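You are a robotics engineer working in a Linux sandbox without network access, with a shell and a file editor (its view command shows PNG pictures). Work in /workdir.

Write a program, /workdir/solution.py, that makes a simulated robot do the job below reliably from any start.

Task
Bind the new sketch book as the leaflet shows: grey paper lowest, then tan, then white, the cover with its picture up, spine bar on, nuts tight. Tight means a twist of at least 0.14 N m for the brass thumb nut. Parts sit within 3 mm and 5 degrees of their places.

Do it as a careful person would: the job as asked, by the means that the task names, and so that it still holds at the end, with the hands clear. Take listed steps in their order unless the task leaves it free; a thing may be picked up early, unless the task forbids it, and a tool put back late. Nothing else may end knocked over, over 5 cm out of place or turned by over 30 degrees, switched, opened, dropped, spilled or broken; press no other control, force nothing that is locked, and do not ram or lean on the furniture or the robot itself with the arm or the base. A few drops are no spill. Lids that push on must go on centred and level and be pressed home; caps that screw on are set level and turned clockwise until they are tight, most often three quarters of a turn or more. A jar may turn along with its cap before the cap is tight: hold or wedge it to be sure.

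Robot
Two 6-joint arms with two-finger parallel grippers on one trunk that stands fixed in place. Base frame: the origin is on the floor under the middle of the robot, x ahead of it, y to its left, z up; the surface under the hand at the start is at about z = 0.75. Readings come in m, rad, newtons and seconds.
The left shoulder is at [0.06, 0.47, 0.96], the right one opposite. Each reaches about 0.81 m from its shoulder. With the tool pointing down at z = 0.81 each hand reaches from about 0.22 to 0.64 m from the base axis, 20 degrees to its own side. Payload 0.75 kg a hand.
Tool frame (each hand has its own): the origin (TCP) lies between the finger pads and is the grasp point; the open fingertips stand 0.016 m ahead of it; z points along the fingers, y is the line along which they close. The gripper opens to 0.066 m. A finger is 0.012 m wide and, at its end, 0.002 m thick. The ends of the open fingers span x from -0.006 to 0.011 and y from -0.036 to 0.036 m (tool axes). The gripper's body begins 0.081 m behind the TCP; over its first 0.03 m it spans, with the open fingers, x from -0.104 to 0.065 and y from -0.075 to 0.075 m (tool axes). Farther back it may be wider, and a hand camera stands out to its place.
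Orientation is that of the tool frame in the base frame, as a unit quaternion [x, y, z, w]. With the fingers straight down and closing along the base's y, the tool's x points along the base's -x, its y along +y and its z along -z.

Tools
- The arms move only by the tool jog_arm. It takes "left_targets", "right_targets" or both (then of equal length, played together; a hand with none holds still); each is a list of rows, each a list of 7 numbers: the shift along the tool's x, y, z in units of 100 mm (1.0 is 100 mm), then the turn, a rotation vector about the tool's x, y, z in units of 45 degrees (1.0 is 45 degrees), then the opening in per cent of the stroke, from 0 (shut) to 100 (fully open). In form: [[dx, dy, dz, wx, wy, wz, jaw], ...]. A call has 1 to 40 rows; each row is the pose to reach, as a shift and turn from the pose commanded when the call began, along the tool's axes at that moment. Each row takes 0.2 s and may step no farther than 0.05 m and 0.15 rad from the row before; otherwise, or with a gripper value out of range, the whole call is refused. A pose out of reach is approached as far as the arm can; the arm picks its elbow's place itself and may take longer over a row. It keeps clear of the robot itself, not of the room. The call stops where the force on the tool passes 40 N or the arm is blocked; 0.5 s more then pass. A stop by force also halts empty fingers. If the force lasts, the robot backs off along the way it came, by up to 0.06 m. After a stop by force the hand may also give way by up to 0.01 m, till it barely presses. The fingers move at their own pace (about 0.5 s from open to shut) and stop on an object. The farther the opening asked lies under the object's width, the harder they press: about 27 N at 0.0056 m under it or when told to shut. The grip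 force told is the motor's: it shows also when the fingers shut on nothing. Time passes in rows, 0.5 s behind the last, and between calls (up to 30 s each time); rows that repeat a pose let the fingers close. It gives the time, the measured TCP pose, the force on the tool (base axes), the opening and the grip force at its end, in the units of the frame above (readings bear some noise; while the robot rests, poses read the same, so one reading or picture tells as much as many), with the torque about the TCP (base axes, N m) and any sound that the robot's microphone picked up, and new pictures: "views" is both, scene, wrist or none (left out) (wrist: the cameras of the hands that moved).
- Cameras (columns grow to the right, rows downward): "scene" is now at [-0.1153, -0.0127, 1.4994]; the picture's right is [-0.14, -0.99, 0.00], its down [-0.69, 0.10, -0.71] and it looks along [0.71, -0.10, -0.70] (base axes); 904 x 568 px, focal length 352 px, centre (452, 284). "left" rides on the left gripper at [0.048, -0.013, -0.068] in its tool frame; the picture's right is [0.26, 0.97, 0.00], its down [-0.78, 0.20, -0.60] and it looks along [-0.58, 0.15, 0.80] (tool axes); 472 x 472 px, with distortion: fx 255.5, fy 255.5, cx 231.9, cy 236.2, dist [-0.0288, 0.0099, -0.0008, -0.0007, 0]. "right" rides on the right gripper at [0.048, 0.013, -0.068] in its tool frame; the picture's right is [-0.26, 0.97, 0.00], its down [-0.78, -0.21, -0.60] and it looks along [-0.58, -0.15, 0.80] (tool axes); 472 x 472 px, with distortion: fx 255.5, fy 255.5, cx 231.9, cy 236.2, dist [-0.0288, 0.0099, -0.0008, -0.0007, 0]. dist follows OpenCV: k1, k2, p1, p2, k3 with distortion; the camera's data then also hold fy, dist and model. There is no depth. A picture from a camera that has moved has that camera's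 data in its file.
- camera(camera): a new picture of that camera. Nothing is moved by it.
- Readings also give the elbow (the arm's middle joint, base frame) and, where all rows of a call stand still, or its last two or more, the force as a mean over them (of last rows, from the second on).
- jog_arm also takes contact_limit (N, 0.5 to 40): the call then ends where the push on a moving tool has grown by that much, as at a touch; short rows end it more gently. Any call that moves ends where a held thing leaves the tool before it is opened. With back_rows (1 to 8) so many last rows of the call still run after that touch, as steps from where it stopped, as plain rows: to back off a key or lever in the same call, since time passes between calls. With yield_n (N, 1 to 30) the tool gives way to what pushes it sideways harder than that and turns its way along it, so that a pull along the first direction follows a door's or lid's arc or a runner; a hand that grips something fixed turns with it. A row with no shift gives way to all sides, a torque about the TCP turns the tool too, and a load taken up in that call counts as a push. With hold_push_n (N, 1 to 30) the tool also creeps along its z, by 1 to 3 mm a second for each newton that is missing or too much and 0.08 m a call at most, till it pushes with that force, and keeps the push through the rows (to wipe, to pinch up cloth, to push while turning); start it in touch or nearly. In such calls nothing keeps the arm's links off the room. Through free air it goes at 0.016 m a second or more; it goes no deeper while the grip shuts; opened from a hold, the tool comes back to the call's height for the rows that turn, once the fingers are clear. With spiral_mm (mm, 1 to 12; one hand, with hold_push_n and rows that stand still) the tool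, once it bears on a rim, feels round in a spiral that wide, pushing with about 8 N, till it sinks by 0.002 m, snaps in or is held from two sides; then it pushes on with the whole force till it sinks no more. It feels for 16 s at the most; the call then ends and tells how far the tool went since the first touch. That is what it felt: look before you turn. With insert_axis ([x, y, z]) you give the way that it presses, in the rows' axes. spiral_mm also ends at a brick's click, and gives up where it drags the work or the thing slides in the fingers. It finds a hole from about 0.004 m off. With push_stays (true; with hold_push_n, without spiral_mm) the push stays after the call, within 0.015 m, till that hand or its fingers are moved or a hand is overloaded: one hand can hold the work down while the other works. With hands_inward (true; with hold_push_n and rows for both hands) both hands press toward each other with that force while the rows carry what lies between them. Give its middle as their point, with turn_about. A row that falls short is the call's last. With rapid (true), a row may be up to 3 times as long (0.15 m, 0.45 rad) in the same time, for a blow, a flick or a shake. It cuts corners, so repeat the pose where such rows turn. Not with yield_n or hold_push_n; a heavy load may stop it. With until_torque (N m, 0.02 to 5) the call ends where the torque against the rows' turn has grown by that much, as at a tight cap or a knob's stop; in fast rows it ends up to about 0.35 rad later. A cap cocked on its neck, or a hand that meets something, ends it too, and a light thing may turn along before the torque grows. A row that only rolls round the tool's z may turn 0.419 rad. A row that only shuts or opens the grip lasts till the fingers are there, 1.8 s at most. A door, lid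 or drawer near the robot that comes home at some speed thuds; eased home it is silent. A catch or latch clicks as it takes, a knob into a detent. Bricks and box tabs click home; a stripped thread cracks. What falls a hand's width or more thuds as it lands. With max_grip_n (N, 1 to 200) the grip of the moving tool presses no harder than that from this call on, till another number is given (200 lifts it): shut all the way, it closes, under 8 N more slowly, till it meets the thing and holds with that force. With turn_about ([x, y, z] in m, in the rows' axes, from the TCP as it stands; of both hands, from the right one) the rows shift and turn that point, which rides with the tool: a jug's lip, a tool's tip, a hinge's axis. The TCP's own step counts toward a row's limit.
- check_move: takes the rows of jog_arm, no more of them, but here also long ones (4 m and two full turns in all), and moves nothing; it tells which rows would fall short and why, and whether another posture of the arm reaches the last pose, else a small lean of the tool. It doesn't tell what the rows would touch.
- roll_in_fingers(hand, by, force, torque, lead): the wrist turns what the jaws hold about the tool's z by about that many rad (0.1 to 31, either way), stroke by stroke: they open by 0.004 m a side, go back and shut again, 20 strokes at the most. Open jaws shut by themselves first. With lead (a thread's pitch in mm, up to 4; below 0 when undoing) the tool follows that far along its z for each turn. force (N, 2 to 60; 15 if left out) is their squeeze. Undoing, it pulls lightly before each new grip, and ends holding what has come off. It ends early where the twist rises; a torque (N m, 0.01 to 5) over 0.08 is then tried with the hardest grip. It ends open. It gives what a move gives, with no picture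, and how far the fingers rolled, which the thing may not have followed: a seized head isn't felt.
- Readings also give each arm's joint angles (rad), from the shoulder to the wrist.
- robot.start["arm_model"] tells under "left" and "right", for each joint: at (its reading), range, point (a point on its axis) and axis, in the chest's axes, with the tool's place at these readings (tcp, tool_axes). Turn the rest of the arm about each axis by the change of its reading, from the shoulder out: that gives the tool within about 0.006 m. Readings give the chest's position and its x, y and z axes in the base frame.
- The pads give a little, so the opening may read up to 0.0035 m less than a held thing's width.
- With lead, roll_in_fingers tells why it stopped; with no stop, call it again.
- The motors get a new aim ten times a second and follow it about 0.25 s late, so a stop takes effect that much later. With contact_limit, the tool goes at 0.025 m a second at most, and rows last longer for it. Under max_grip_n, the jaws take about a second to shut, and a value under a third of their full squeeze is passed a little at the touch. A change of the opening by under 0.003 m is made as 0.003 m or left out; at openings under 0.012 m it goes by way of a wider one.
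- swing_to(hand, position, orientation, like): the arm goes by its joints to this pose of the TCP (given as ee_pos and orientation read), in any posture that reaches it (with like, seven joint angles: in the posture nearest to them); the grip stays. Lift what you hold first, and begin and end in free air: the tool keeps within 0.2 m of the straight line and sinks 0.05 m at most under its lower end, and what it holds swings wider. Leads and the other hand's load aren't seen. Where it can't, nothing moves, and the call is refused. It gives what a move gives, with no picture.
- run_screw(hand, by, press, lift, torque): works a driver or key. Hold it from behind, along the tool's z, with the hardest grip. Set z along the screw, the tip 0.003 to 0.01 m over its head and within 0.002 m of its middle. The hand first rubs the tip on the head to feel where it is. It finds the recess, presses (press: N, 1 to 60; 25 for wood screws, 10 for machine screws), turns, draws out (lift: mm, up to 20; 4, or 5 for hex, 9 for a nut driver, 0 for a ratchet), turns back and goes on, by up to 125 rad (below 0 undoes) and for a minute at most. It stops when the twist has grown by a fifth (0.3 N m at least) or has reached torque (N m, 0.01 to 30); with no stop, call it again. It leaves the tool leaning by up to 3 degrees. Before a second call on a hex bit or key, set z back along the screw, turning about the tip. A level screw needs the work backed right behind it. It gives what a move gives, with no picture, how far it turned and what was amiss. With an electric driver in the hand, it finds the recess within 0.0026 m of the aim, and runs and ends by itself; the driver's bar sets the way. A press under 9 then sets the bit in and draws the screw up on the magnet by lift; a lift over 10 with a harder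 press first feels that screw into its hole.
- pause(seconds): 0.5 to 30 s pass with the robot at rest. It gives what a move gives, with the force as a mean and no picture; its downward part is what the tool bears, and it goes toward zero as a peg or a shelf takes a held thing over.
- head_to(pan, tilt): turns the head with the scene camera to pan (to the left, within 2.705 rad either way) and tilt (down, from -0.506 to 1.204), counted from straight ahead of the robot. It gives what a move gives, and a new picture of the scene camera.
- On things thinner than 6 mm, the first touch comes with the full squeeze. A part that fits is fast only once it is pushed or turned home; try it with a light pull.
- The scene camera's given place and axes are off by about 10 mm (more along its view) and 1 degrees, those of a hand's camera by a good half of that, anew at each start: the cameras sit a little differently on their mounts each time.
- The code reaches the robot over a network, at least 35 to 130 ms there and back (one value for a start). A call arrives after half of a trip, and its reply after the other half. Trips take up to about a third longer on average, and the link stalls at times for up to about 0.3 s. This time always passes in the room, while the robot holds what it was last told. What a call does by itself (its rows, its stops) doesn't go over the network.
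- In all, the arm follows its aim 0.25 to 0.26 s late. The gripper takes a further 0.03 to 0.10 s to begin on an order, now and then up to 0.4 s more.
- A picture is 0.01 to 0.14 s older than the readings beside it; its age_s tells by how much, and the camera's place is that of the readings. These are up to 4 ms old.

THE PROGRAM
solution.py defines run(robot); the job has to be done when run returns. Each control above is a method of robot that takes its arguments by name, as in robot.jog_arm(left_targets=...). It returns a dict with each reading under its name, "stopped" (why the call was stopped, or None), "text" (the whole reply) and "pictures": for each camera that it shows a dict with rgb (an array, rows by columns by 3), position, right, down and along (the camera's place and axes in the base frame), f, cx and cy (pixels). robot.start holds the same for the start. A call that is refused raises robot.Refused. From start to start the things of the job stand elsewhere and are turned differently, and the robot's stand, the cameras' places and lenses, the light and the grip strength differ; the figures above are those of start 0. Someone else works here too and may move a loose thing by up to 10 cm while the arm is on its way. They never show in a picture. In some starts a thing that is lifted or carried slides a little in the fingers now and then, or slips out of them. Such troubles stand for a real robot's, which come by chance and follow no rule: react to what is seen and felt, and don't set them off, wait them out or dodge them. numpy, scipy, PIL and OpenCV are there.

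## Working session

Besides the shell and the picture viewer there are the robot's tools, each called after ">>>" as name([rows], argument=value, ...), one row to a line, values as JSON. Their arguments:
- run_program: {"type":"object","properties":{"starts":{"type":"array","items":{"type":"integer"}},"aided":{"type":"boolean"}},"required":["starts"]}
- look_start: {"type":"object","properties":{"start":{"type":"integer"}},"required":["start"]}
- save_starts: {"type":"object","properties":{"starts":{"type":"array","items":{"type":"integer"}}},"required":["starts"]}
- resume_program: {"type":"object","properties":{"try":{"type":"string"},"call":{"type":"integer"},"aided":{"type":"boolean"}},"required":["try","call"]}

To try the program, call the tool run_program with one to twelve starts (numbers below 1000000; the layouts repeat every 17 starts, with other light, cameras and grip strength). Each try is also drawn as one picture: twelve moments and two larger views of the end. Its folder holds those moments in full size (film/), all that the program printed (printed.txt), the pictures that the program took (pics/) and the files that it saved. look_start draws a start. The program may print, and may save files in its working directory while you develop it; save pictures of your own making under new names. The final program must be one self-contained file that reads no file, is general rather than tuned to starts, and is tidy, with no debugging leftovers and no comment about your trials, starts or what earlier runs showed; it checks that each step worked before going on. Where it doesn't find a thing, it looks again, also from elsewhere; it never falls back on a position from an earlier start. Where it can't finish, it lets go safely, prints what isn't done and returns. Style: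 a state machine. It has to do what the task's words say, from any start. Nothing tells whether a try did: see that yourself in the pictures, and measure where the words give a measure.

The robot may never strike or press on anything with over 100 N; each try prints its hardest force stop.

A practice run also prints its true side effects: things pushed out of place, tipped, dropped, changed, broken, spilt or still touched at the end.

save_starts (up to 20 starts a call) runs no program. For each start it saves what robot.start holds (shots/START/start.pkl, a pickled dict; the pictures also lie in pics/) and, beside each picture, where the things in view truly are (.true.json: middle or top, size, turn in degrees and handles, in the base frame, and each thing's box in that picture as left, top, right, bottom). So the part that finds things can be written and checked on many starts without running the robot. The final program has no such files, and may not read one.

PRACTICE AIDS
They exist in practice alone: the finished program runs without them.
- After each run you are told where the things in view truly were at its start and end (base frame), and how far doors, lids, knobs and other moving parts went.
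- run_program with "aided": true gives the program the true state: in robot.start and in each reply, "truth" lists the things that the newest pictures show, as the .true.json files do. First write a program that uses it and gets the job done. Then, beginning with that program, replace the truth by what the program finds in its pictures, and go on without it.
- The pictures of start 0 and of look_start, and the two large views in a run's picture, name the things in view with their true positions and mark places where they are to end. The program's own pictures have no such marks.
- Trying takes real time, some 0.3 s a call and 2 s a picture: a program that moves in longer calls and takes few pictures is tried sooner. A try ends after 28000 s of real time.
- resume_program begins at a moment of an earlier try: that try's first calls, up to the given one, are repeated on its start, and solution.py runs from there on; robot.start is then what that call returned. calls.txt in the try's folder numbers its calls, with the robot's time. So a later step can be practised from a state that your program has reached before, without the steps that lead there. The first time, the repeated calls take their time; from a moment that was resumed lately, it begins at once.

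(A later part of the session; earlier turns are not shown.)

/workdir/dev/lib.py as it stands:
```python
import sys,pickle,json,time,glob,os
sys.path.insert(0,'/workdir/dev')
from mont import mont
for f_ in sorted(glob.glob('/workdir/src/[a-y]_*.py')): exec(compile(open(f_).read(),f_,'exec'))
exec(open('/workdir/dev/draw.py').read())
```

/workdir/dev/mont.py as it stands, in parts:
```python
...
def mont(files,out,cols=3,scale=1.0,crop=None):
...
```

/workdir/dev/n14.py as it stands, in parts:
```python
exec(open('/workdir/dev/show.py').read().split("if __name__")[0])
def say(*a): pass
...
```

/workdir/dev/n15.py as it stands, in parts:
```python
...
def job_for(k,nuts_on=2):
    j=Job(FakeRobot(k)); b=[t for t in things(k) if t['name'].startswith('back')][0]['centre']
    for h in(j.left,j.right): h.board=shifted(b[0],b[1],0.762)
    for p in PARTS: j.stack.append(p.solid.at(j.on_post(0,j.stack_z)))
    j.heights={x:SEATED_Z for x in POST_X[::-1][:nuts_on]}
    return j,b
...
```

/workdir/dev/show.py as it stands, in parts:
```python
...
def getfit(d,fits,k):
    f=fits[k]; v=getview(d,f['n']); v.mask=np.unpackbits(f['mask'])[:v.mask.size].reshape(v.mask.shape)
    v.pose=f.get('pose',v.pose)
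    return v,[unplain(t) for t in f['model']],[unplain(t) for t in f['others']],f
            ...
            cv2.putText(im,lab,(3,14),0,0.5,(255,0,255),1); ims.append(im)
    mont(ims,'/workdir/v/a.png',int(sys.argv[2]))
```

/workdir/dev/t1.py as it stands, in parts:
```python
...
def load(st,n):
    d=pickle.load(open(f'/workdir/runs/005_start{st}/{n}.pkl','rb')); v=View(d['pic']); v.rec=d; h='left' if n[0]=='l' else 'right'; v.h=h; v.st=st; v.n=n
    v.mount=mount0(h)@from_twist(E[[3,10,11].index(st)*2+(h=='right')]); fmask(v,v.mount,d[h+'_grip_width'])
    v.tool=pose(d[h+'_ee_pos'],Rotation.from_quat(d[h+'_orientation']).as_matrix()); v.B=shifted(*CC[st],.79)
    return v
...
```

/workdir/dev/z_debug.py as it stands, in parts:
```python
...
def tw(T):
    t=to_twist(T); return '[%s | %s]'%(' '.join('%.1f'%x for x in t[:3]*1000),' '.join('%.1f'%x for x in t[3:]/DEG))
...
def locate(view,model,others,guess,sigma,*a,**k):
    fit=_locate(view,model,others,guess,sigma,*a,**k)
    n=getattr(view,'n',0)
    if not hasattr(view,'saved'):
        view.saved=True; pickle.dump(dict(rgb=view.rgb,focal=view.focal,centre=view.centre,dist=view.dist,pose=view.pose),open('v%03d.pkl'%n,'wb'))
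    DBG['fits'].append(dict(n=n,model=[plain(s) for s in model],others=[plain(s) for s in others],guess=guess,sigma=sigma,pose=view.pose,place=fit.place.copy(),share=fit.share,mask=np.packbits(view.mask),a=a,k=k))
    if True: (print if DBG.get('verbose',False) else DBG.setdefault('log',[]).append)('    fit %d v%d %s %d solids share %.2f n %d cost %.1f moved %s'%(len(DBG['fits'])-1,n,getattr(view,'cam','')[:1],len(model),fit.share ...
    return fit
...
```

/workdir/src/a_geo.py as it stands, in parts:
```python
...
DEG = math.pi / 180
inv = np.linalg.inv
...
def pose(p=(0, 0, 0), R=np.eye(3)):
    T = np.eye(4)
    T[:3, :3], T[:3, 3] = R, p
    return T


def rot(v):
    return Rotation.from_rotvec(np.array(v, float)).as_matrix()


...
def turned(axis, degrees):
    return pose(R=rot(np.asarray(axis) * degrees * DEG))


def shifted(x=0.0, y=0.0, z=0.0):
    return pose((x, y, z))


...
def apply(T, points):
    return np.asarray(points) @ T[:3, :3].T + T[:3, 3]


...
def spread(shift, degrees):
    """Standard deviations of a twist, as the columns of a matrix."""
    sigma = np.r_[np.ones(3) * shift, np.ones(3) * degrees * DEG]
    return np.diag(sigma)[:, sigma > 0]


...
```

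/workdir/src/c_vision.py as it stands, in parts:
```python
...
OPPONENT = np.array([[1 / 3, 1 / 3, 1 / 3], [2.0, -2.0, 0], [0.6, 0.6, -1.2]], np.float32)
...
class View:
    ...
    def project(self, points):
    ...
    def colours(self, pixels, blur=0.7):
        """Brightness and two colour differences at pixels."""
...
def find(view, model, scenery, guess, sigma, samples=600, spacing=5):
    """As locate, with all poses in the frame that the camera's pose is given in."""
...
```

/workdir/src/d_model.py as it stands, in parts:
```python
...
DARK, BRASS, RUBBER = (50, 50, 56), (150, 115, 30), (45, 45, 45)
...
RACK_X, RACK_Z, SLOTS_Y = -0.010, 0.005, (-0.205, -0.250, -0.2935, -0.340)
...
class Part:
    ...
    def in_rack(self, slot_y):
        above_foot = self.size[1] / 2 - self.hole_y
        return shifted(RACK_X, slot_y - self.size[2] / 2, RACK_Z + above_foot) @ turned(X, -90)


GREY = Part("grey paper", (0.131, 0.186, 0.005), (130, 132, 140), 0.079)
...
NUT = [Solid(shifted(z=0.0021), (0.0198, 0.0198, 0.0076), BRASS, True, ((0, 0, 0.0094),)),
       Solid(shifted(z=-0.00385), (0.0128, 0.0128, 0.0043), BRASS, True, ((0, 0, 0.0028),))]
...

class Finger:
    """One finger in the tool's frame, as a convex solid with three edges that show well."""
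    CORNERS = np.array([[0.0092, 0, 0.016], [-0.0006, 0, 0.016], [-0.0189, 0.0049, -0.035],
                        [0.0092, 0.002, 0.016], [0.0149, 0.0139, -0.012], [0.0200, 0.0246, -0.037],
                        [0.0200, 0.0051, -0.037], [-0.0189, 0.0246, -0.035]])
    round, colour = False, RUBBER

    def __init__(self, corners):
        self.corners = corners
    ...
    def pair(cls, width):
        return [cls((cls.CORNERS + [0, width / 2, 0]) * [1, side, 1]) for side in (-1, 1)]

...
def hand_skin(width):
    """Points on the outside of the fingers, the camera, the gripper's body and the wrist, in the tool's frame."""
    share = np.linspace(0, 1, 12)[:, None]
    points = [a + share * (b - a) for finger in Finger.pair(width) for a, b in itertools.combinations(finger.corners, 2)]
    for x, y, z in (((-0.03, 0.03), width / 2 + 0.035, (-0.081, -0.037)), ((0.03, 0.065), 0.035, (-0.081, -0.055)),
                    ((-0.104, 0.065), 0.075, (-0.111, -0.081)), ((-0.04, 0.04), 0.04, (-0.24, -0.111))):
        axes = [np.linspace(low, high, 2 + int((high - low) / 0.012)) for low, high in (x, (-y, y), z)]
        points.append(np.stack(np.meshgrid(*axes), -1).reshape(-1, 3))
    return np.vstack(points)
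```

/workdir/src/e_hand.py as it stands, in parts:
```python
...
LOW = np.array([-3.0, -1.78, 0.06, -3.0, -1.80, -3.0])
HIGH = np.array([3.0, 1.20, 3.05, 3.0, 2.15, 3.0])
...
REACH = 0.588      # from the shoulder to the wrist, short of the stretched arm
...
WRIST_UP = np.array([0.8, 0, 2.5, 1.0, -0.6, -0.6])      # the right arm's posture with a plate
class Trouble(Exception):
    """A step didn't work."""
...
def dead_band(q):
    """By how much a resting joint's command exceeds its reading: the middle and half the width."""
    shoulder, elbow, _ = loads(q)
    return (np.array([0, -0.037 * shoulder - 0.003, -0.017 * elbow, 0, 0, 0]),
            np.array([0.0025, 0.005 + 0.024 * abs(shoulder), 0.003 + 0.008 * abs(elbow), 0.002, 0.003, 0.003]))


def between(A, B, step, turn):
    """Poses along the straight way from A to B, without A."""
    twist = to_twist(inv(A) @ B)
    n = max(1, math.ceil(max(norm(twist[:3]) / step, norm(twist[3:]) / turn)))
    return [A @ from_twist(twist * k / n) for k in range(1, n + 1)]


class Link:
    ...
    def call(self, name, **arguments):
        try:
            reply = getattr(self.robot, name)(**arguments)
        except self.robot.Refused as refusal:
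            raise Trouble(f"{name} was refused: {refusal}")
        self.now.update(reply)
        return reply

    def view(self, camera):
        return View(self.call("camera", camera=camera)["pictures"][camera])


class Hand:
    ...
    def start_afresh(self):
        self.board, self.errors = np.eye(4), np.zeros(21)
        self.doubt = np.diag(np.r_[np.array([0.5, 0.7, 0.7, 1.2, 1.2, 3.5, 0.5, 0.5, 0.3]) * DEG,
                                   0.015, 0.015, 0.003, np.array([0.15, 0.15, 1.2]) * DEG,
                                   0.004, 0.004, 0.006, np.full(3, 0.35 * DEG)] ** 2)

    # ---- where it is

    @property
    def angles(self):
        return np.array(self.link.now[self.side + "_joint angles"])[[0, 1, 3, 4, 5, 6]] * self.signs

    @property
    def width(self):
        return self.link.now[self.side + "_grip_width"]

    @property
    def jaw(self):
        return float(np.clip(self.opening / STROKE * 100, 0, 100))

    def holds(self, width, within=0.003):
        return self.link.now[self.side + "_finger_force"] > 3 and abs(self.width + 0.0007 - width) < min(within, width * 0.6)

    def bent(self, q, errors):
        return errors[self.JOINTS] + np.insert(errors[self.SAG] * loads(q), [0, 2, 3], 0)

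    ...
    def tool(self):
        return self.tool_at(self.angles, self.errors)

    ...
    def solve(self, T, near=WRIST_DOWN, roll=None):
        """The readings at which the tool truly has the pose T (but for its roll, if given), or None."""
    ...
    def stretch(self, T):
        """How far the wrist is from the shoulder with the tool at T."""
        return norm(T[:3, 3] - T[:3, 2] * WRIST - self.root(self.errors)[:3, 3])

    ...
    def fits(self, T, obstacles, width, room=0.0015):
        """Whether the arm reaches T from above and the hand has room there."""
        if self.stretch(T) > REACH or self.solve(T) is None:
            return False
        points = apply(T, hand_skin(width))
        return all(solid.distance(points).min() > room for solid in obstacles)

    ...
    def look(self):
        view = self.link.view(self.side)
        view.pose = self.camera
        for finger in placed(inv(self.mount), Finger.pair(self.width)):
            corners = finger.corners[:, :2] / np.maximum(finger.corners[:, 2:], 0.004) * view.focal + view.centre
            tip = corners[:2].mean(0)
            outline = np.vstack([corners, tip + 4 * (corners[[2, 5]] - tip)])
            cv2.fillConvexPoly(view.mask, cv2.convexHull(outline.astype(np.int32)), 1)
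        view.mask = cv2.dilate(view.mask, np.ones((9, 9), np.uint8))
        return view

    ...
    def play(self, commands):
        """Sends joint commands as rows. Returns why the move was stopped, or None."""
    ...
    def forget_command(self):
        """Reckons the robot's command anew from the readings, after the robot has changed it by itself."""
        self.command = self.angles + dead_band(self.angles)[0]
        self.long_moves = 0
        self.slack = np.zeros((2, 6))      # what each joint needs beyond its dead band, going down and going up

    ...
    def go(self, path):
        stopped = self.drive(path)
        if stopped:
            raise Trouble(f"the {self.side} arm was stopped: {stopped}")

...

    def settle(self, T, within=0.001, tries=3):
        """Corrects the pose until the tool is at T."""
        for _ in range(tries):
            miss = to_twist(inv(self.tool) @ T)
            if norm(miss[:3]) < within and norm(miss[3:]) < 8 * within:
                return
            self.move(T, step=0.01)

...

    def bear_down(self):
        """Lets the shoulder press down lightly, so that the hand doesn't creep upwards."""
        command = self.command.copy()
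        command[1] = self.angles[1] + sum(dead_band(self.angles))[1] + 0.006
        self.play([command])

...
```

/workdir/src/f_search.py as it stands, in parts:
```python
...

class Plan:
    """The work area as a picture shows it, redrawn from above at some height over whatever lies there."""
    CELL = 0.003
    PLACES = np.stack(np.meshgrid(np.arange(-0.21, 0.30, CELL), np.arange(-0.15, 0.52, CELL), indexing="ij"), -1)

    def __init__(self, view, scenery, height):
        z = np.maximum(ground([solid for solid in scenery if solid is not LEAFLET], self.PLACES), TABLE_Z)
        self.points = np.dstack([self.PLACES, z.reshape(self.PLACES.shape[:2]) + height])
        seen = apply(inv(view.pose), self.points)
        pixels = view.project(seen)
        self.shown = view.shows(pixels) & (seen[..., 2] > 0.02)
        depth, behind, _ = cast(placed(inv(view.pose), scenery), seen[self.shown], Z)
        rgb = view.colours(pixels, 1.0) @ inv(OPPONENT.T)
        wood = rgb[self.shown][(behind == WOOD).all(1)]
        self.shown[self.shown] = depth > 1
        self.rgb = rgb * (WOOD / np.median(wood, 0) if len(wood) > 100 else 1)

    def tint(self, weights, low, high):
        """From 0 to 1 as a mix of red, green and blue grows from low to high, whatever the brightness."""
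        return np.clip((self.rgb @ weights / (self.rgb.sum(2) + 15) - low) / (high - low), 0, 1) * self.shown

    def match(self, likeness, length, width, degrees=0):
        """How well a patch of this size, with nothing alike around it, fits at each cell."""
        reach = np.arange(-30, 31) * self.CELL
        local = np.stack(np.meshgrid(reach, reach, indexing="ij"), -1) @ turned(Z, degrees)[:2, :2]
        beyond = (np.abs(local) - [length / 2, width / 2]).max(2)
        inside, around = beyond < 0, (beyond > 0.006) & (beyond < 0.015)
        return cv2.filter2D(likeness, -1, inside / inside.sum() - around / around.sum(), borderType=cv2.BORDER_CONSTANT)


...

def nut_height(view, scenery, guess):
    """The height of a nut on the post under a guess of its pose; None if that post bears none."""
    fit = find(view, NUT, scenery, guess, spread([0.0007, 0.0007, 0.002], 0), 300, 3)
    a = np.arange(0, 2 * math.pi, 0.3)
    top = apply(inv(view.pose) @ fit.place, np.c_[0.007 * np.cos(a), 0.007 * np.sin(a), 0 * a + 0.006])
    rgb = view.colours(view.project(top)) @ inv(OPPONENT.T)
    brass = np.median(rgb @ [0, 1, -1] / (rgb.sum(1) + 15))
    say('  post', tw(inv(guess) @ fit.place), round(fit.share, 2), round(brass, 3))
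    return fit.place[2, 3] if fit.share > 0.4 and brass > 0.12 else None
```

```bash
cd /workdir; cat > dev/n18.py <<'E'
exec(open('/workdir/dev/n15.py').read().split("if __name__")[0])
j,b=job_for(0); h=j.right
for ang,top in((65,0.032),(65,0.062),(60,0.062),(55,0.062),(50,0.062)):
  print('angle',ang,'top',top)
  for bx,by in((0.425,-0.095),(0.425,-0.045),(0.425,0.055),(0.475,-0.095),(0.525,0.005),(0.525,0.055),(0.40,-0.12),(0.375,-0.045),(0.575,0.055)):
    h.board=shifted(bx,by,0.762); s=''
    for y in (SLOTS_Y[0],SLOTS_Y[3]):
        part=GREY; width,length,th=part.size; way=rot(Z*-ang*DEG)@Y
        hold=pose((0.022-width/2,top-part.hole_y-length/2,th/2),np.c_[np.cross(Z,way),Z,way]); g=part.in_rack(y)@hold; bf=g@shifted(z=-0.06)
        P=[shifted(z=0.10)@bf,bf,g,shifted(z=0.28)@g,shifted(-0.01,-0.12,0.28)@turned(X,-70)@hold,shifted(0,0,0.11)@turned(X,-40)@hold,shifted(0,0.05,0.085)@turned(X,-15)@hold,shifted(0,0.081,0.053)@turned(X,-9)@hold]
        out=shifted(x=-0.06)@P[-1]; P+=[out,shifted(-0.01,0,0.05)@out,shifted(-0.01,0,0.22)@out@turned(Z,-45)]
        q=h.solve(P[0],WRIST_UP); Q=[q]; bad=None
        for k,(A,B) in enumerate(zip(P,P[1:])):
            for T in between(A,B,0.02,0.1):
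                q=h.solve(T,Q[-1]) if Q[-1] is not None else None
                if q is None: bad=k; break
                Q.append(q)
            if bad is not None: break
        if Q[0] is None: s+='  FAIL start'; continue
        Q=np.array(Q); s+='  %s margin %s jump %.2f |j5| %.2f'%('ok' if bad is None else 'FAIL%d'%bad,np.minimum(Q-LOW,HIGH-Q).min(0)[1:].round(2),np.abs(np.diff(Q,axis=0)).max() if len(Q)>1 else 0,np.abs(Q[:,4]).min())
    print('  ',bx,by,s)
E
python dev/n18.py
```

```text
angle 65 top 0.032
   0.425 -0.095   ok margin [0.5  0.38 0.84 0.32 1.01] jump 0.21 |j5| 0.64  ok margin [0.5  0.08 0.23 0.32 0.26] jump 0.37 |j5| 0.24
   0.425 -0.045   ok margin [0.47 0.54 0.9  0.41 1.11] jump 0.19 |j5| 0.73  ok margin [0.47 0.16 0.59 0.41 0.67] jump 0.19 |j5| 0.52
   0.425 0.055   ok margin [0.36 0.89 0.94 0.54 1.19] jump 0.18 |j5| 0.83  ok margin [0.36 0.43 0.86 0.56 1.05] jump 0.18 |j5| 0.83
   0.475 -0.095   ok margin [0.48 0.47 0.78 0.38 0.92] jump 0.24 |j5| 0.50  ok margin [0.48 0.21 0.17 0.38 0.2 ] jump 0.45 |j5| 0.18
   0.525 0.005   ok margin [0.35 0.86 0.83 0.63 1.  ] jump 0.20 |j5| 0.57  ok margin [0.35 0.5  0.62 0.63 0.73] jump 0.20 |j5| 0.48
   0.525 0.055   ok margin [0.28 1.03 0.85 0.7  1.02] jump 0.20 |j5| 0.63  ok margin [0.28 0.62 0.74 0.7  0.87] jump 0.20 |j5| 0.60
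   0.4 -0.12   ok margin [0.5  0.28 0.83 0.25 0.99] jump 0.22 |j5| 0.66  FAIL2 margin [0.64 0.   0.01 1.19 0.02] jump 1.05 |j5| 0.10
   0.375 -0.045   ok margin [0.48 0.5  0.94 0.37 1.19] jump 0.20 |j5| 0.87  ok margin [0.48 0.09 0.72 0.37 0.81] jump 0.20 |j5| 0.72
   0.575 0.055   ok margin [0.22 1.11 0.78 0.78 0.91] jump 0.22 |j5| 0.55  ok margin [0.22 0.75 0.67 0.79 0.78] jump 0.22 |j5| 0.52
angle 65 top 0.062
   0.425 -0.095   ok margin [0.47 0.35 0.89 0.37 1.11] jump 0.19 |j5| 0.68  ok margin [0.47 0.02 0.28 0.37 0.32] jump 0.39 |j5| 0.24
   0.425 -0.045   ok margin [0.43 0.51 0.94 0.45 1.21] jump 0.17 |j5| 0.76  ok margin [0.43 0.11 0.65 0.45 0.76] jump 0.21 |j5| 0.52
   0.425 0.055   ok margin [0.3  0.87 0.97 0.59 1.28] jump 0.17 |j5| 0.85  ok margin [0.3  0.4  0.91 0.59 1.14] jump 0.17 |j5| 0.83
   0.475 -0.095   ok margin [0.45 0.44 0.85 0.43 1.03] jump 0.21 |j5| 0.55  ok margin [0.45 0.17 0.22 0.43 0.26] jump 0.45 |j5| 0.17
   0.525 0.005   ok margin [0.3  0.84 0.89 0.67 1.1 ] jump 0.18 |j5| 0.61  ok margin [0.3  0.48 0.71 0.67 0.84] jump 0.18 |j5| 0.48
   0.525 0.055   ok margin [0.21 1.02 0.9  0.74 1.12] jump 0.18 |j5| 0.66  ok margin [0.21 0.59 0.82 0.74 0.98] jump 0.18 |j5| 0.60
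   0.4 -0.12   ok margin [0.48 0.24 0.88 0.3  1.08] jump 0.20 |j5| 0.71  FAIL0 margin [0.66 0.03 0.39 1.45 0.45] jump 0.71 |j5| 0.18
   0.375 -0.045   ok margin [0.44 0.47 0.97 0.41 1.29] jump 0.17 |j5| 0.89  ok margin [0.44 0.04 0.76 0.41 0.89] jump 0.22 |j5| 0.72
   0.575 0.055   ok margin [0.15 1.13 0.84 0.83 1.02] jump 0.19 |j5| 0.57  ok margin [0.15 0.73 0.75 0.83 0.89] jump 0.19 |j5| 0.52
angle 60 top 0.062
   0.425 -0.095   ok margin [0.48 0.39 0.76 0.37 0.99] jump 0.23 |j5| 0.56  ok margin [0.48 0.08 0.19 0.37 0.23] jump 0.47 |j5| 0.21
   0.425 -0.045   ok margin [0.45 0.54 0.82 0.47 1.1 ] jump 0.20 |j5| 0.64  ok margin [0.45 0.16 0.52 0.47 0.63] jump 0.23 |j5| 0.47
   0.425 0.055   ok margin [0.32 0.89 0.86 0.56 1.19] jump 0.19 |j5| 0.74  ok margin [0.32 0.43 0.78 0.63 1.03] jump 0.19 |j5| 0.74
   0.475 -0.095   ok margin [0.46 0.48 0.69 0.43 0.9 ] jump 0.27 |j5| 0.43  ok margin [0.46 0.22 0.13 0.43 0.17] jump 0.54 |j5| 0.16
   0.525 0.005   ok margin [0.32 0.88 0.75 0.7  0.98] jump 0.21 |j5| 0.50  ok margin [0.32 0.52 0.55 0.7  0.69] jump 0.21 |j5| 0.44
   0.525 0.055   ok margin [0.24 1.05 0.76 0.73 1.01] jump 0.22 |j5| 0.55  ok margin [0.24 0.63 0.66 0.78 0.84] jump 0.22 |j5| 0.55
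   0.4 -0.12   ok margin [0.49 0.28 0.75 0.29 0.97] jump 0.24 |j5| 0.58  FAIL2 margin [0.7  0.   0.   1.16 0.03] jump 1.25 |j5| 0.09
   0.375 -0.045   ok margin [0.46 0.5  0.86 0.42 1.2 ] jump 0.19 |j5| 0.78  ok margin [0.46 0.08 0.63 0.42 0.78] jump 0.22 |j5| 0.64
   0.575 0.055   ok margin [0.17 1.14 0.69 0.77 0.9 ] jump 0.24 |j5| 0.47  ok margin [0.17 0.77 0.59 0.87 0.74] jump 0.24 |j5| 0.47
angle 55 top 0.062
   0.425 -0.095   ok margin [0.49 0.43 0.62 0.36 0.89] jump 0.30 |j5| 0.43  ok margin [0.49 0.15 0.12 0.36 0.17] jump 0.51 |j5| 0.19
   0.425 -0.045   ok margin [0.46 0.58 0.69 0.48 1.  ] jump 0.24 |j5| 0.52  ok margin [0.46 0.22 0.4  0.48 0.53] jump 0.24 |j5| 0.42
   0.425 0.055   ok margin [0.35 0.92 0.74 0.53 1.1 ] jump 0.22 |j5| 0.63  ok margin [0.35 0.47 0.66 0.66 0.93] jump 0.22 |j5| 0.63
   0.475 -0.095   ok margin [0.47 0.53 0.53 0.43 0.78] jump 0.36 |j5| 0.31  ok margin [0.47 0.29 0.07 0.43 0.12] jump 0.58 |j5| 0.15
   0.525 0.005   ok margin [0.33 0.92 0.59 0.72 0.87] jump 0.26 |j5| 0.38  ok margin [0.33 0.57 0.42 0.72 0.57] jump 0.26 |j5| 0.38
   0.525 0.055   ok margin [0.26 1.09 0.62 0.67 0.9 ] jump 0.27 |j5| 0.44  ok margin [0.26 0.68 0.53 0.81 0.72] jump 0.27 |j5| 0.44
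   0.4 -0.12   ok margin [0.5  0.32 0.61 0.28 0.87] jump 0.31 |j5| 0.45  FAIL2 margin [0.76 0.07 0.02 1.27 0.05] jump 1.33 |j5| 0.08
   0.375 -0.045   ok margin [0.48 0.52 0.75 0.43 1.11] jump 0.22 |j5| 0.65  ok margin [0.48 0.13 0.52 0.43 0.67] jump 0.23 |j5| 0.57
   0.575 0.055   ok margin [0.19 1.04 0.53 0.69 0.79] jump 0.31 |j5| 0.36  ok margin [0.19 0.83 0.46 0.91 0.62] jump 0.31 |j5| 0.36
angle 50 top 0.062
   0.425 -0.095   ok margin [0.5  0.48 0.46 0.36 0.79] jump 0.42 |j5| 0.30  ok margin [0.5  0.22 0.07 0.36 0.12] jump 0.58 |j5| 0.17
   0.425 -0.045   ok margin [0.48 0.62 0.55 0.48 0.91] jump 0.31 |j5| 0.39  ok margin [0.48 0.29 0.3  0.48 0.44] jump 0.31 |j5| 0.37
   0.425 0.055   ok margin [0.37 0.96 0.62 0.48 1.02] jump 0.27 |j5| 0.51  ok margin [0.37 0.52 0.55 0.65 0.83] jump 0.27 |j5| 0.51
   0.475 -0.095   ok margin [0.48 0.58 0.35 0.44 0.68] jump 0.59 |j5| 0.19  ok margin [0.48 0.36 0.03 0.44 0.08] jump 0.64 |j5| 0.13
   0.525 0.005   ok margin [0.35 0.97 0.43 0.67 0.77] jump 0.38 |j5| 0.27  ok margin [0.35 0.64 0.32 0.74 0.47] jump 0.38 |j5| 0.27
   0.525 0.055   ok margin [0.27 1.12 0.47 0.59 0.81] jump 0.35 |j5| 0.33  ok margin [0.27 0.74 0.42 0.81 0.62] jump 0.35 |j5| 0.33
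   0.4 -0.12   ok margin [0.51 0.37 0.45 0.26 0.77] jump 0.43 |j5| 0.31  FAIL2 margin [0.82 0.15 0.01 1.17 0.05] jump 1.20 |j5| 0.06
   0.375 -0.045   ok margin [0.49 0.56 0.62 0.43 1.03] jump 0.26 |j5| 0.52  ok margin [0.49 0.19 0.41 0.43 0.58] jump 0.26 |j5| 0.49
   0.575 0.055   ok margin [0.21 0.93 0.39 0.59 0.7 ] jump 0.45 |j5| 0.24  ok margin [0.21 0.89 0.36 0.83 0.52] jump 0.45 |j5| 0.24
```

```bash
cd /workdir; python - <<'E'
import re,glob,numpy as np
np.set_printoptions(precision=1,suppress=True,linewidth=200)
for d in sorted(glob.glob('runs/028*')):
    R=[];cur=[]
    for l in open(d+'/log.txt'):
        m=re.search(r'(low|shut|turned).* tip \[(.*?)\] lean (\S+)',l)
        if m:
            if m.group(1)=='low': cur=[]
            cur+=list(map(float,m.group(2).split()))
            if m.group(1)=='turned' and len(cur)==9: R.append(cur+[float(m.group(3))])
    if not R: continue
    R=np.array(R)
    for lo,hi in((0,2),(2,9),(9,30)):
        r=R[(R[:,9]>=lo)&(R[:,9]<hi)]
        if len(r): print(d[-8:],'lean',lo,len(r),'low',r[:,:3].mean(0),r[:,:3].std(0),'z range',r[:,2].min(),r[:,2].max(),'shut dz %.1f+-%.1f'%((r[:,5]-r[:,2]).mean(),(r[:,5]-r[:,2]).std()),'turn dz %.1f+-%.1f'%((r[:,8]-r[:,5]).mean(),(r[:,8]-r[:,5]).std()))
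E
```

```text
8_start0 lean 0 15 low [ 2.3  0.9 56.7] [2.2 1.9 1.3] z range 54.4 58.9 shut dz -1.7+-1.3 turn dz -1.1+-0.6
8_start0 lean 2 21 low [ 1.3  0.1 57.5] [1.3 1.6 1.9] z range 54.8 60.4 shut dz -0.4+-1.7 turn dz -1.9+-1.9
8_start0 lean 9 38 low [ 2.1 -1.3 58.3] [1.6 1.2 1.6] z range 55.3 62.0 shut dz -0.1+-1.1 turn dz -1.8+-1.6
_start13 lean 0 32 low [ 1.3  1.5 57.6] [2.6 1.8 1.9] z range 53.9 60.6 shut dz -0.7+-0.9 turn dz -0.6+-1.0
_start14 lean 0 32 low [ 0.3  1.4 57.3] [1.6 1.  1.4] z range 54.2 60.5 shut dz -0.5+-1.0 turn dz -1.4+-1.1
8_start4 lean 0 20 low [ 0.   0.2 57.8] [1.5 0.8 1.1] z range 55.9 59.6 shut dz -0.9+-0.8 turn dz -1.1+-0.9
8_start4 lean 2 15 low [ 0.9  0.6 57. ] [1.6 0.9 1.6] z range 54.5 59.8 shut dz -1.6+-2.2 turn dz -1.3+-1.8
8_start6 lean 9 8 low [ 2.1 -0.5 58.2] [0.8 0.9 1. ] z range 57.0 60.2 shut dz -0.3+-0.4 turn dz -1.2+-1.0
8_start9 lean 0 11 low [ 1.6  0.2 57.7] [1.8 1.3 1.6] z range 55.4 59.7 shut dz -1.1+-1.4 turn dz -1.7+-1.5
8_start9 lean 2 17 low [ 1.2 -0.3 57.7] [1.7 1.6 1.2] z range 56.0 59.9 shut dz -0.3+-1.3 turn dz -2.6+-1.7
```

```bash
cd /workdir; cat > dev/n19.py <<'E'
exec(open('/workdir/dev/show.py').read().split("if __name__")[0])
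def without_glare(rgb):
    """The picture with the lamp's white reflections on brass painted over in brass."""
    rgb = np.array(rgb)
    red, green, blue = np.moveaxis(rgb.astype(float), 2, 0)
    brass = green - blue > 0.15 * (red + green + blue + 15)
    count, labels, boxes, _ = cv2.connectedComponentsWithStats(((red > 235) & (green > 215)).astype(np.uint8))
    out=[]
    for k in np.flatnonzero((boxes[:, 4] > 20) & (boxes[:, 4] < 6000)):
        glare = labels == k
        around = cv2.dilate(glare.astype(np.uint8), np.ones((7, 7))) > glare
        out.append((brass[around].mean(),boxes[k]))
    return out
ims=[]
for d in sorted(glob.glob('/workdir/runs/028*')+glob.glob('/workdir/runs/016*')):
    seen=[]
    for f in sorted(glob.glob(d+'/v*.pkl')):
        rgb=pickle.load(open(f,'rb'))['rgb']
        for s,b in without_glare(rgb):
            if s>0.08 and not any(np.abs(b-c).max()<12 for c in seen):
                seen.append(b); cx,cy=b[0]+b[2]//2,b[1]+b[3]//2
                im=cv2.resize(cv2.getRectSubPix(rgb[:,:,::-1].copy(),(100,100),(float(cx),float(cy))),(140,140)); cv2.putText(im,'%.2f %d'%(s,b[4]),(2,12),0,0.45,(255,0,255),1);cv2.putText(im,d[-7:].strip('_star')+' '+f[-7:-4],(2,136),0,0.45,(255,0,255),1); ims.append((s,im))
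print(len(ims)); ims.sort(key=lambda t:-t[0]); ims=ims[::max(1,len(ims)//80)]
mont([i for s,i in ims],'/workdir/v/a.png',11)
E
python dev/n19.py
```

```text
102
```

View /workdir/v/a.png

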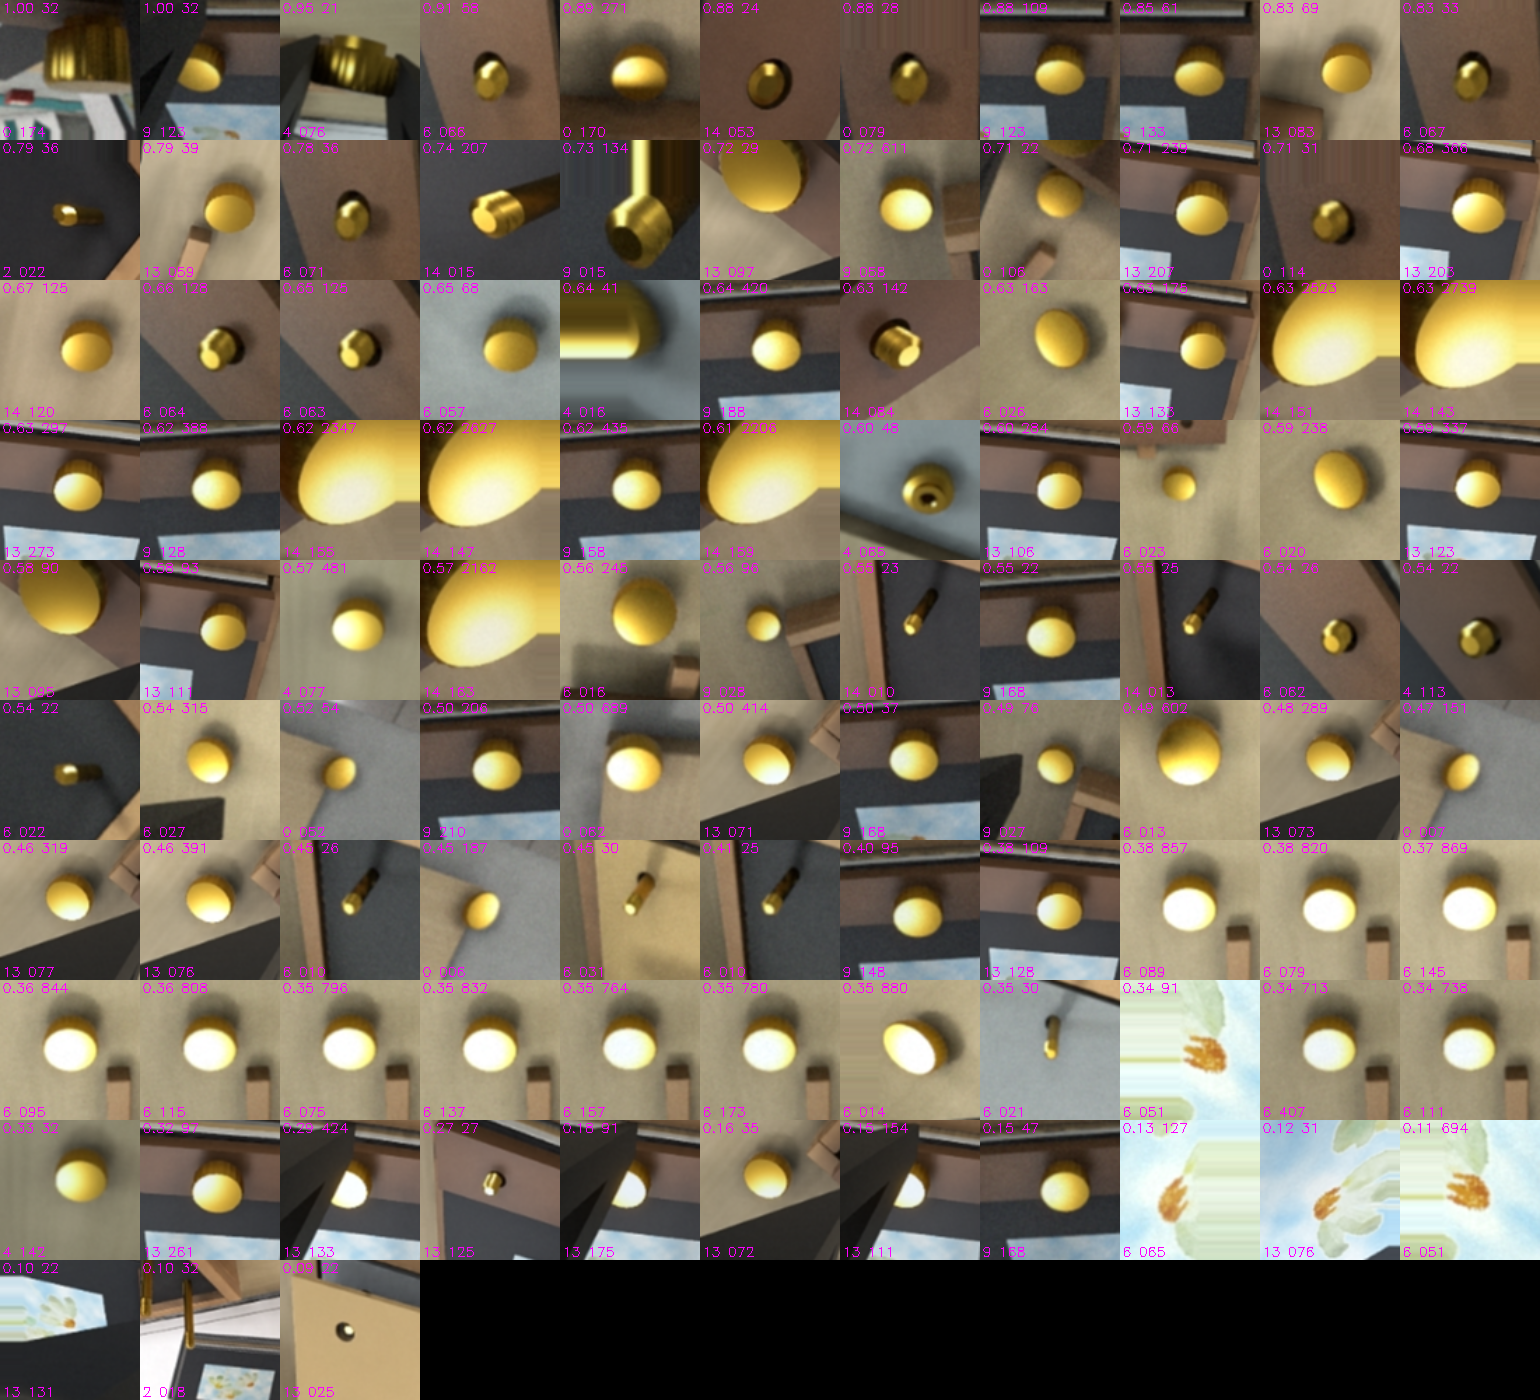

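```bash
cd /workdir; cp -r src src_old2; python - <<'E'
import re
def sub(f,a,b,n=1):
    s=open('src/'+f).read(); assert s.count(a)>=1,(f,a); assert n!=1 or s.count(a)==1,(f,a,s.count(a)); open('src/'+f,'w').write(s.replace(a,b))
def body(f,name,new,indent='    '):
    s=open('src/'+f).read()
    m=re.search(r'^%sdef %s\(.*?(?=\n\n%s(def |@|# ----)|\n\n\n|\Z)'%(indent,name,indent),s,re.S|re.M); assert m,name
    open('src/'+f,'w').write(s[:m.start()]+new.strip('\n')+('\n' if m.end()==len(s) else '')+s[m.end():])
open('dev/ed.py','w').write('''import re
def sub(f,a,b,n=1):
    s=open('/workdir/src/'+f).read(); assert s.count(a)>=1,(f,a); assert n!=1 or s.count(a)==1,(f,a,s.count(a)); open('/workdir/src/'+f,'w').write(s.replace(a,b))
def body(f,name,new,indent='    '):
    s=open('/workdir/src/'+f).read()
    m=re.search(r'^%sdef %s\\(.*?(?=\\n\\n%s(def |@|# ----)|\\n\\n\\n|\\Z)'%(indent,name,indent),s,re.S|re.M); assert m,name
    open('/workdir/src/'+f,'w').write(s[:m.start()]+new.strip('\\n')+('\\n' if m.end()==len(s) else '')+s[m.end():])
''')
# model
sub('d_model.py','''    points = [a + share * (b - a) for finger in Finger.pair(width) for a, b in itertools.combinations(finger.corners, 2)]
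    for x, y, z in (((-0.03, 0.03), width / 2 + 0.035, (-0.081, -0.037)), ((0.03, 0.065), 0.035, (-0.081, -0.055)),
                    ((-0.104, 0.065), 0.075, (-0.111, -0.081)), ((-0.04, 0.04), 0.04, (-0.24, -0.111))):
''','''    points = [a + share * (b - a) for finger in Finger.pair(width) for a, b in itertools.combinations(finger.corners, 2)]
    for x, y, z in (((-0.025, 0.025), width / 2 + 0.03, (-0.055, -0.045)), ((-0.03, 0.03), width / 2 + 0.04, (-0.081, -0.06)),
                    ((0.03, 0.065), 0.03, (-0.111, -0.057)), ((-0.04, 0.04), 0.075, (-0.111, -0.081)),
                    ((-0.104, 0), 0.04, (-0.17, -0.081)), ((-0.04, 0.04), 0.04, (-0.24, -0.111))):
''')
sub('d_model.py','''class Finger:''','''def brassiness(rgb):
    """About 0.25 for brass and under 0.1 for wood, whatever the brightness."""
    return (rgb[..., 1] - rgb[..., 2]) / (rgb.sum(-1) + 15)


def without_glare(rgb):
    """A picture with the lamp's white reflections on brass painted over."""
    rgb = np.array(rgb)
    brass = brassiness(rgb.astype(float)) > 0.15
    _, labels, boxes, _ = cv2.connectedComponentsWithStats(((rgb[..., 0] > 235) & (rgb[..., 1] > 215)).astype(np.uint8))
    for k in np.flatnonzero((boxes[:, 4] > 20) & (boxes[:, 4] < 6000)):
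        glare = labels == k
        if brass[cv2.dilate(glare.astype(np.uint8), np.ones((7, 7))) > glare].mean() > 0.15:
            rgb[glare] = 1.5 * np.array(BRASS)
    return rgb


class Finger:''')
sub('e_hand.py','''        view.pose = self.camera
        for finger''','''        view.pose, view.rgb = self.camera, without_glare(view.rgb)
        for finger''')
E
cat > dev/n20.py <<'E'
exec(open('/workdir/dev/show.py').read().split("if __name__")[0])
def say(*a): pass
for d in sorted(glob.glob('/workdir/runs/028*')):
    fits=pickle.load(open(d+'/fits.pkl','rb')); done=set(); n=0
    for k,f in enumerate(fits):
        if len(f['model'])==2 and len(f['model'][0])>1 and f['model'][0][3] and abs(f['model'][0][1][0]-0.0198)<1e-4 and f['n'] not in done and f['share']>0.2:
            v,m,o,f=getfit(d,fits,k); c=v.project(f['place'][:3,3]); r=without_glare(v.rgb); ch=(r!=v.rgb).any(2); yy,xx=np.nonzero(ch)
            if ((xx-c[0])**2+(yy-c[1])**2<30**2).sum()<100: continue
            done.add(f['n']); v.rgb=r; n+=1
            if n>6: continue
            fit=locate(v,m,o,f['guess'],f['sigma'],*f['a'],**f['k'])
            print(d[-8:],k,'v',f['n'],'%.2f -> %.2f'%(f['share'],fit.share),tw(inv(f['place'])@fit.place))
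E
python dev/n20.py
```

```text
8_start0 142 v 62 0.75 -> 0.80 [0.4 -1.0 -1.4 mm 0.0 0.0 -0.0 deg]
8_start0 645 v 170 0.88 -> 0.79 [0.2 -0.3 -0.4 mm 0.0 0.0 -0.0 deg]
_start13 366 v 106 0.38 -> 0.34 [0.9 0.5 0.1 mm 0.0 -0.0 -0.0 deg]
_start13 553 v 123 0.41 -> 0.34 [0.8 0.5 0.1 mm -0.0 -0.0 -0.0 deg]
_start13 611 v 128 0.36 -> 0.21 [2.1 -0.2 0.4 mm 0.0 0.0 -0.0 deg]
_start13 682 v 133 0.27 -> 0.25 [0.0 -1.4 -0.1 mm -9.5 0.0 11.3 deg]
_start13 1040 v 167 0.39 -> 0.35 [0.9 0.5 0.2 mm -0.0 -0.0 -0.0 deg]
_start13 1243 v 195 0.43 -> 0.40 [0.7 0.6 0.1 mm 0.0 0.0 0.0 deg]
_start14 791 v 120 0.93 -> 0.93 [0.1 -0.0 -0.1 mm 0.0 -0.0 0.0 deg]
8_start4 270 v 77 0.95 -> 0.94 [0.3 -0.7 -1.1 mm -0.0 -0.0 -0.0 deg]
8_start9 134 v 58 0.99 -> 0.85 [-0.4 -0.5 -0.9 mm -0.0 0.0 -0.0 deg]
8_start9 581 v 123 0.30 -> 0.29 [0.1 -0.1 -0.0 mm -0.4 0.0 0.5 deg]
8_start9 648 v 128 0.27 -> 0.11 [1.3 -3.2 1.0 mm -2.0 0.0 2.3 deg]
8_start9 949 v 153 0.29 -> 0.30 [-0.3 -0.2 -0.2 mm -13.0 0.0 15.5 deg]
8_start9 1018 v 158 0.28 -> 0.22 [-0.5 -1.3 -0.5 mm -6.8 0.0 8.1 deg]
8_start9 1138 v 168 0.34 -> 0.19 [0.6 -3.1 0.4 mm -2.3 0.0 2.7 deg]
```

```bash
cd /workdir; python - <<'E'
exec(open('dev/ed.py').read())
s=open('src/d_model.py').read(); a=s.index('def brassiness'); b=s.index('class Finger:'); open('src/d_model.py','w').write(s[:a]+s[b:])
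sub('e_hand.py','''        view.pose, view.rgb = self.camera, without_glare(view.rgb)
''','''        view.pose = self.camera
''')
sub('e_hand.py','''        if self.stretch(T) > REACH or self.solve(T) is None:
            return False
''','''        q = self.solve(T)
        if self.stretch(T) > REACH or q is None or np.minimum(q - LOW, HIGH - q)[3:].min() < 0.3:
            return False
''')
body('e_hand.py','bear_down','''
    def hold_height(self):
        """Commands the shoulder to near the middle of its friction, so that the hand creeps neither up nor down."""
        command, (middle, half) = self.command.copy(), dead_band(self.angles)
        command[1] = self.angles[1] + middle[1] + 0.45 * half[1]
        self.play([command])
''')
body('e_hand.py','roll','''
    def roll(self, angle, step=0.4):
        """Turns the last joint alone."""
        n = math.ceil(abs(angle) / step)
        rows = [[0, 0, 0, 0, 0, float(angle * k / n * 4 / math.pi), self.jaw] for k in range(1, n + 1)]
        self.command = self.command + [0, 0, 0, 0, 0, angle]
        if self.link.call("jog_arm", **{self.side + "_targets": rows})["stopped"]:
            self.forget_command()
''')
sub('e_hand.py','''    def bent(self''','''    @property
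    def twist(self):
        """The torque with which the tool turns something clockwise."""
        return -self.tool[:3, 2] @ self.board[:3, :3].T @ self.link.now[self.side + "_torque"]

    def bent(self''')
sub('e_hand.py','''    def settle(self''','''    def withdraw(self, *poses, step=0.02):
        """As move, but only as far as the arm reaches."""
        self.go(self.plan(poses, step, whole=False))

    def settle(self''')
body('e_hand.py','plan','''
    def plan(self, poses, step, whole=True):
        path = [self.angles]
        for here, goal in zip([self.tool, *poses], poses):
            for T in between(here, goal, step, step * 3.3):
                q = self.solve(T, path[-1])
                if q is None and whole:
                    raise Trouble(f"the {self.side} hand can't reach {np.round(T[:3, 3], 3)}")
                path += [] if q is None else [q]
        return path[1:]
''')
sub('f_search.py','''class Plan:''','''def brassiness(rgb):
    """About 0.25 for brass and under 0.1 for wood, whatever the brightness."""
    return (rgb[..., 1] - rgb[..., 2]) / (rgb.sum(-1) + 15)


def matt_colours(view, pixels):
    """Red, green and blue at a grid of pixels, with the lamp's white reflections on brass painted over."""
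    rgb = view.rgb.astype(np.float32)
    brass = brassiness(rgb) > 0.15
    _, labels, boxes, _ = cv2.connectedComponentsWithStats(((rgb[..., 0] > 235) & (rgb[..., 1] > 215)).astype(np.uint8))
    for k in np.flatnonzero((boxes[:, 4] > 20) & (boxes[:, 4] < 6000)):
        glare = labels == k
        if brass[cv2.dilate(glare.astype(np.uint8), np.ones((7, 7))) > glare].mean() > 0.15:
            rgb[glare] = BRASS
    return cv2.remap(cv2.GaussianBlur(rgb, (0, 0), 1), pixels.astype(np.float32), None, cv2.INTER_LINEAR)


class Plan:''')
sub('f_search.py','''        rgb = view.colours(pixels, 1.0) @ inv(OPPONENT.T)
        wood''','''        rgb = matt_colours(view, pixels)
        wood''')
body('f_search.py','nut_height','''
def nut_on_post(view, scenery, guess, doubt):
    """The pose of an upright nut near a guess; None if none shows there."""
    fit = find(view, NUT, scenery, guess, spread([doubt, doubt, 0.002], 0), 600, 3)
    a = np.arange(0, 2 * math.pi, 0.3)
    top = apply(inv(view.pose) @ fit.place, np.c_[0.007 * np.cos(a), 0.007 * np.sin(a), 0 * a + 0.006])
    brass = np.median(brassiness(matt_colours(view, view.project(top[None]))))
    say('  post', tw(inv(guess) @ fit.place), round(fit.share, 2), round(brass, 3))
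    return fit.place if fit.share > 0.3 and brass > 0.12 else None
''','')
E
grep -n "def drive" -A12 src/e_hand.py | head -20; tail -22 src/f_search.py; head -8 src/g_bench.py
```

```text
275:    def drive(self, path):
276-        """Goes through joint angles, with each command set beyond the joint's friction."""
277-        travel = np.ptp([self.angles, *path], axis=0)
278-        self.slack *= np.exp(-travel / 0.3)
279-        commands, last, lead, way = [], self.angles, self.command - self.angles, np.zeros(6, int)
280-        for q in path:
281-            moves = np.abs(q - last) > 0.0014
282-            way = np.where(moves, np.sign(q - last), way).astype(int)
283-            middle, half = dead_band(q)
284-            lead = np.where(way == 0, lead, middle + way * half + np.where(way > 0, *self.slack[::-1]))
285-            last = np.where(moves, q, last)
286-            commands.append(last + lead)
287-        stopped = self.play(commands)
    return {part.name: part.in_rack(SLOTS_Y[slot]) for part, slot in zip(PLATES, (grey, tan, white, cover))}


def shows_picture(view, cover):
    """Whether the cover at a pose has its light picture on the side that is seen."""
    grid = np.stack(np.meshgrid(np.linspace(-0.025, 0.025, 7), np.linspace(-0.004, 0.004, 3), [0.003]), -1).reshape(-1, 3)
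    picture, margin = (np.median(view.colours(view.project(apply(inv(view.pose) @ cover @ shifted(y=y), grid)))[:, 0])
                       for y in (-0.06, -0.025))
    say('picture', picture, margin)
    return picture > 1.5 * margin


def nut_on_post(view, scenery, guess, doubt):
    """The pose of an upright nut near a guess; None if none shows there."""
    fit = find(view, NUT, scenery, guess, spread([doubt, doubt, 0.002], 0), 600, 3)
    a = np.arange(0, 2 * math.pi, 0.3)
    top = apply(inv(view.pose) @ fit.place, np.c_[0.007 * np.cos(a), 0.007 * np.sin(a), 0 * a + 0.006])
    brass = np.median(brassiness(matt_colours(view, view.project(top[None]))))
    say('  post', tw(inv(guess) @ fit.place), round(fit.share, 2), round(brass, 3))
    return fit.place if fit.share > 0.3 and brass > 0.12 else None


# ------------------------------------------------------------------ the work

SEATED_Z, ON_TIP_Z = 0.059, 0.0643     # of a nut's middle, when it is right down and when it is just set on


class Bench:
    """What is known of the work: where things are, and how far the book has got."""
```

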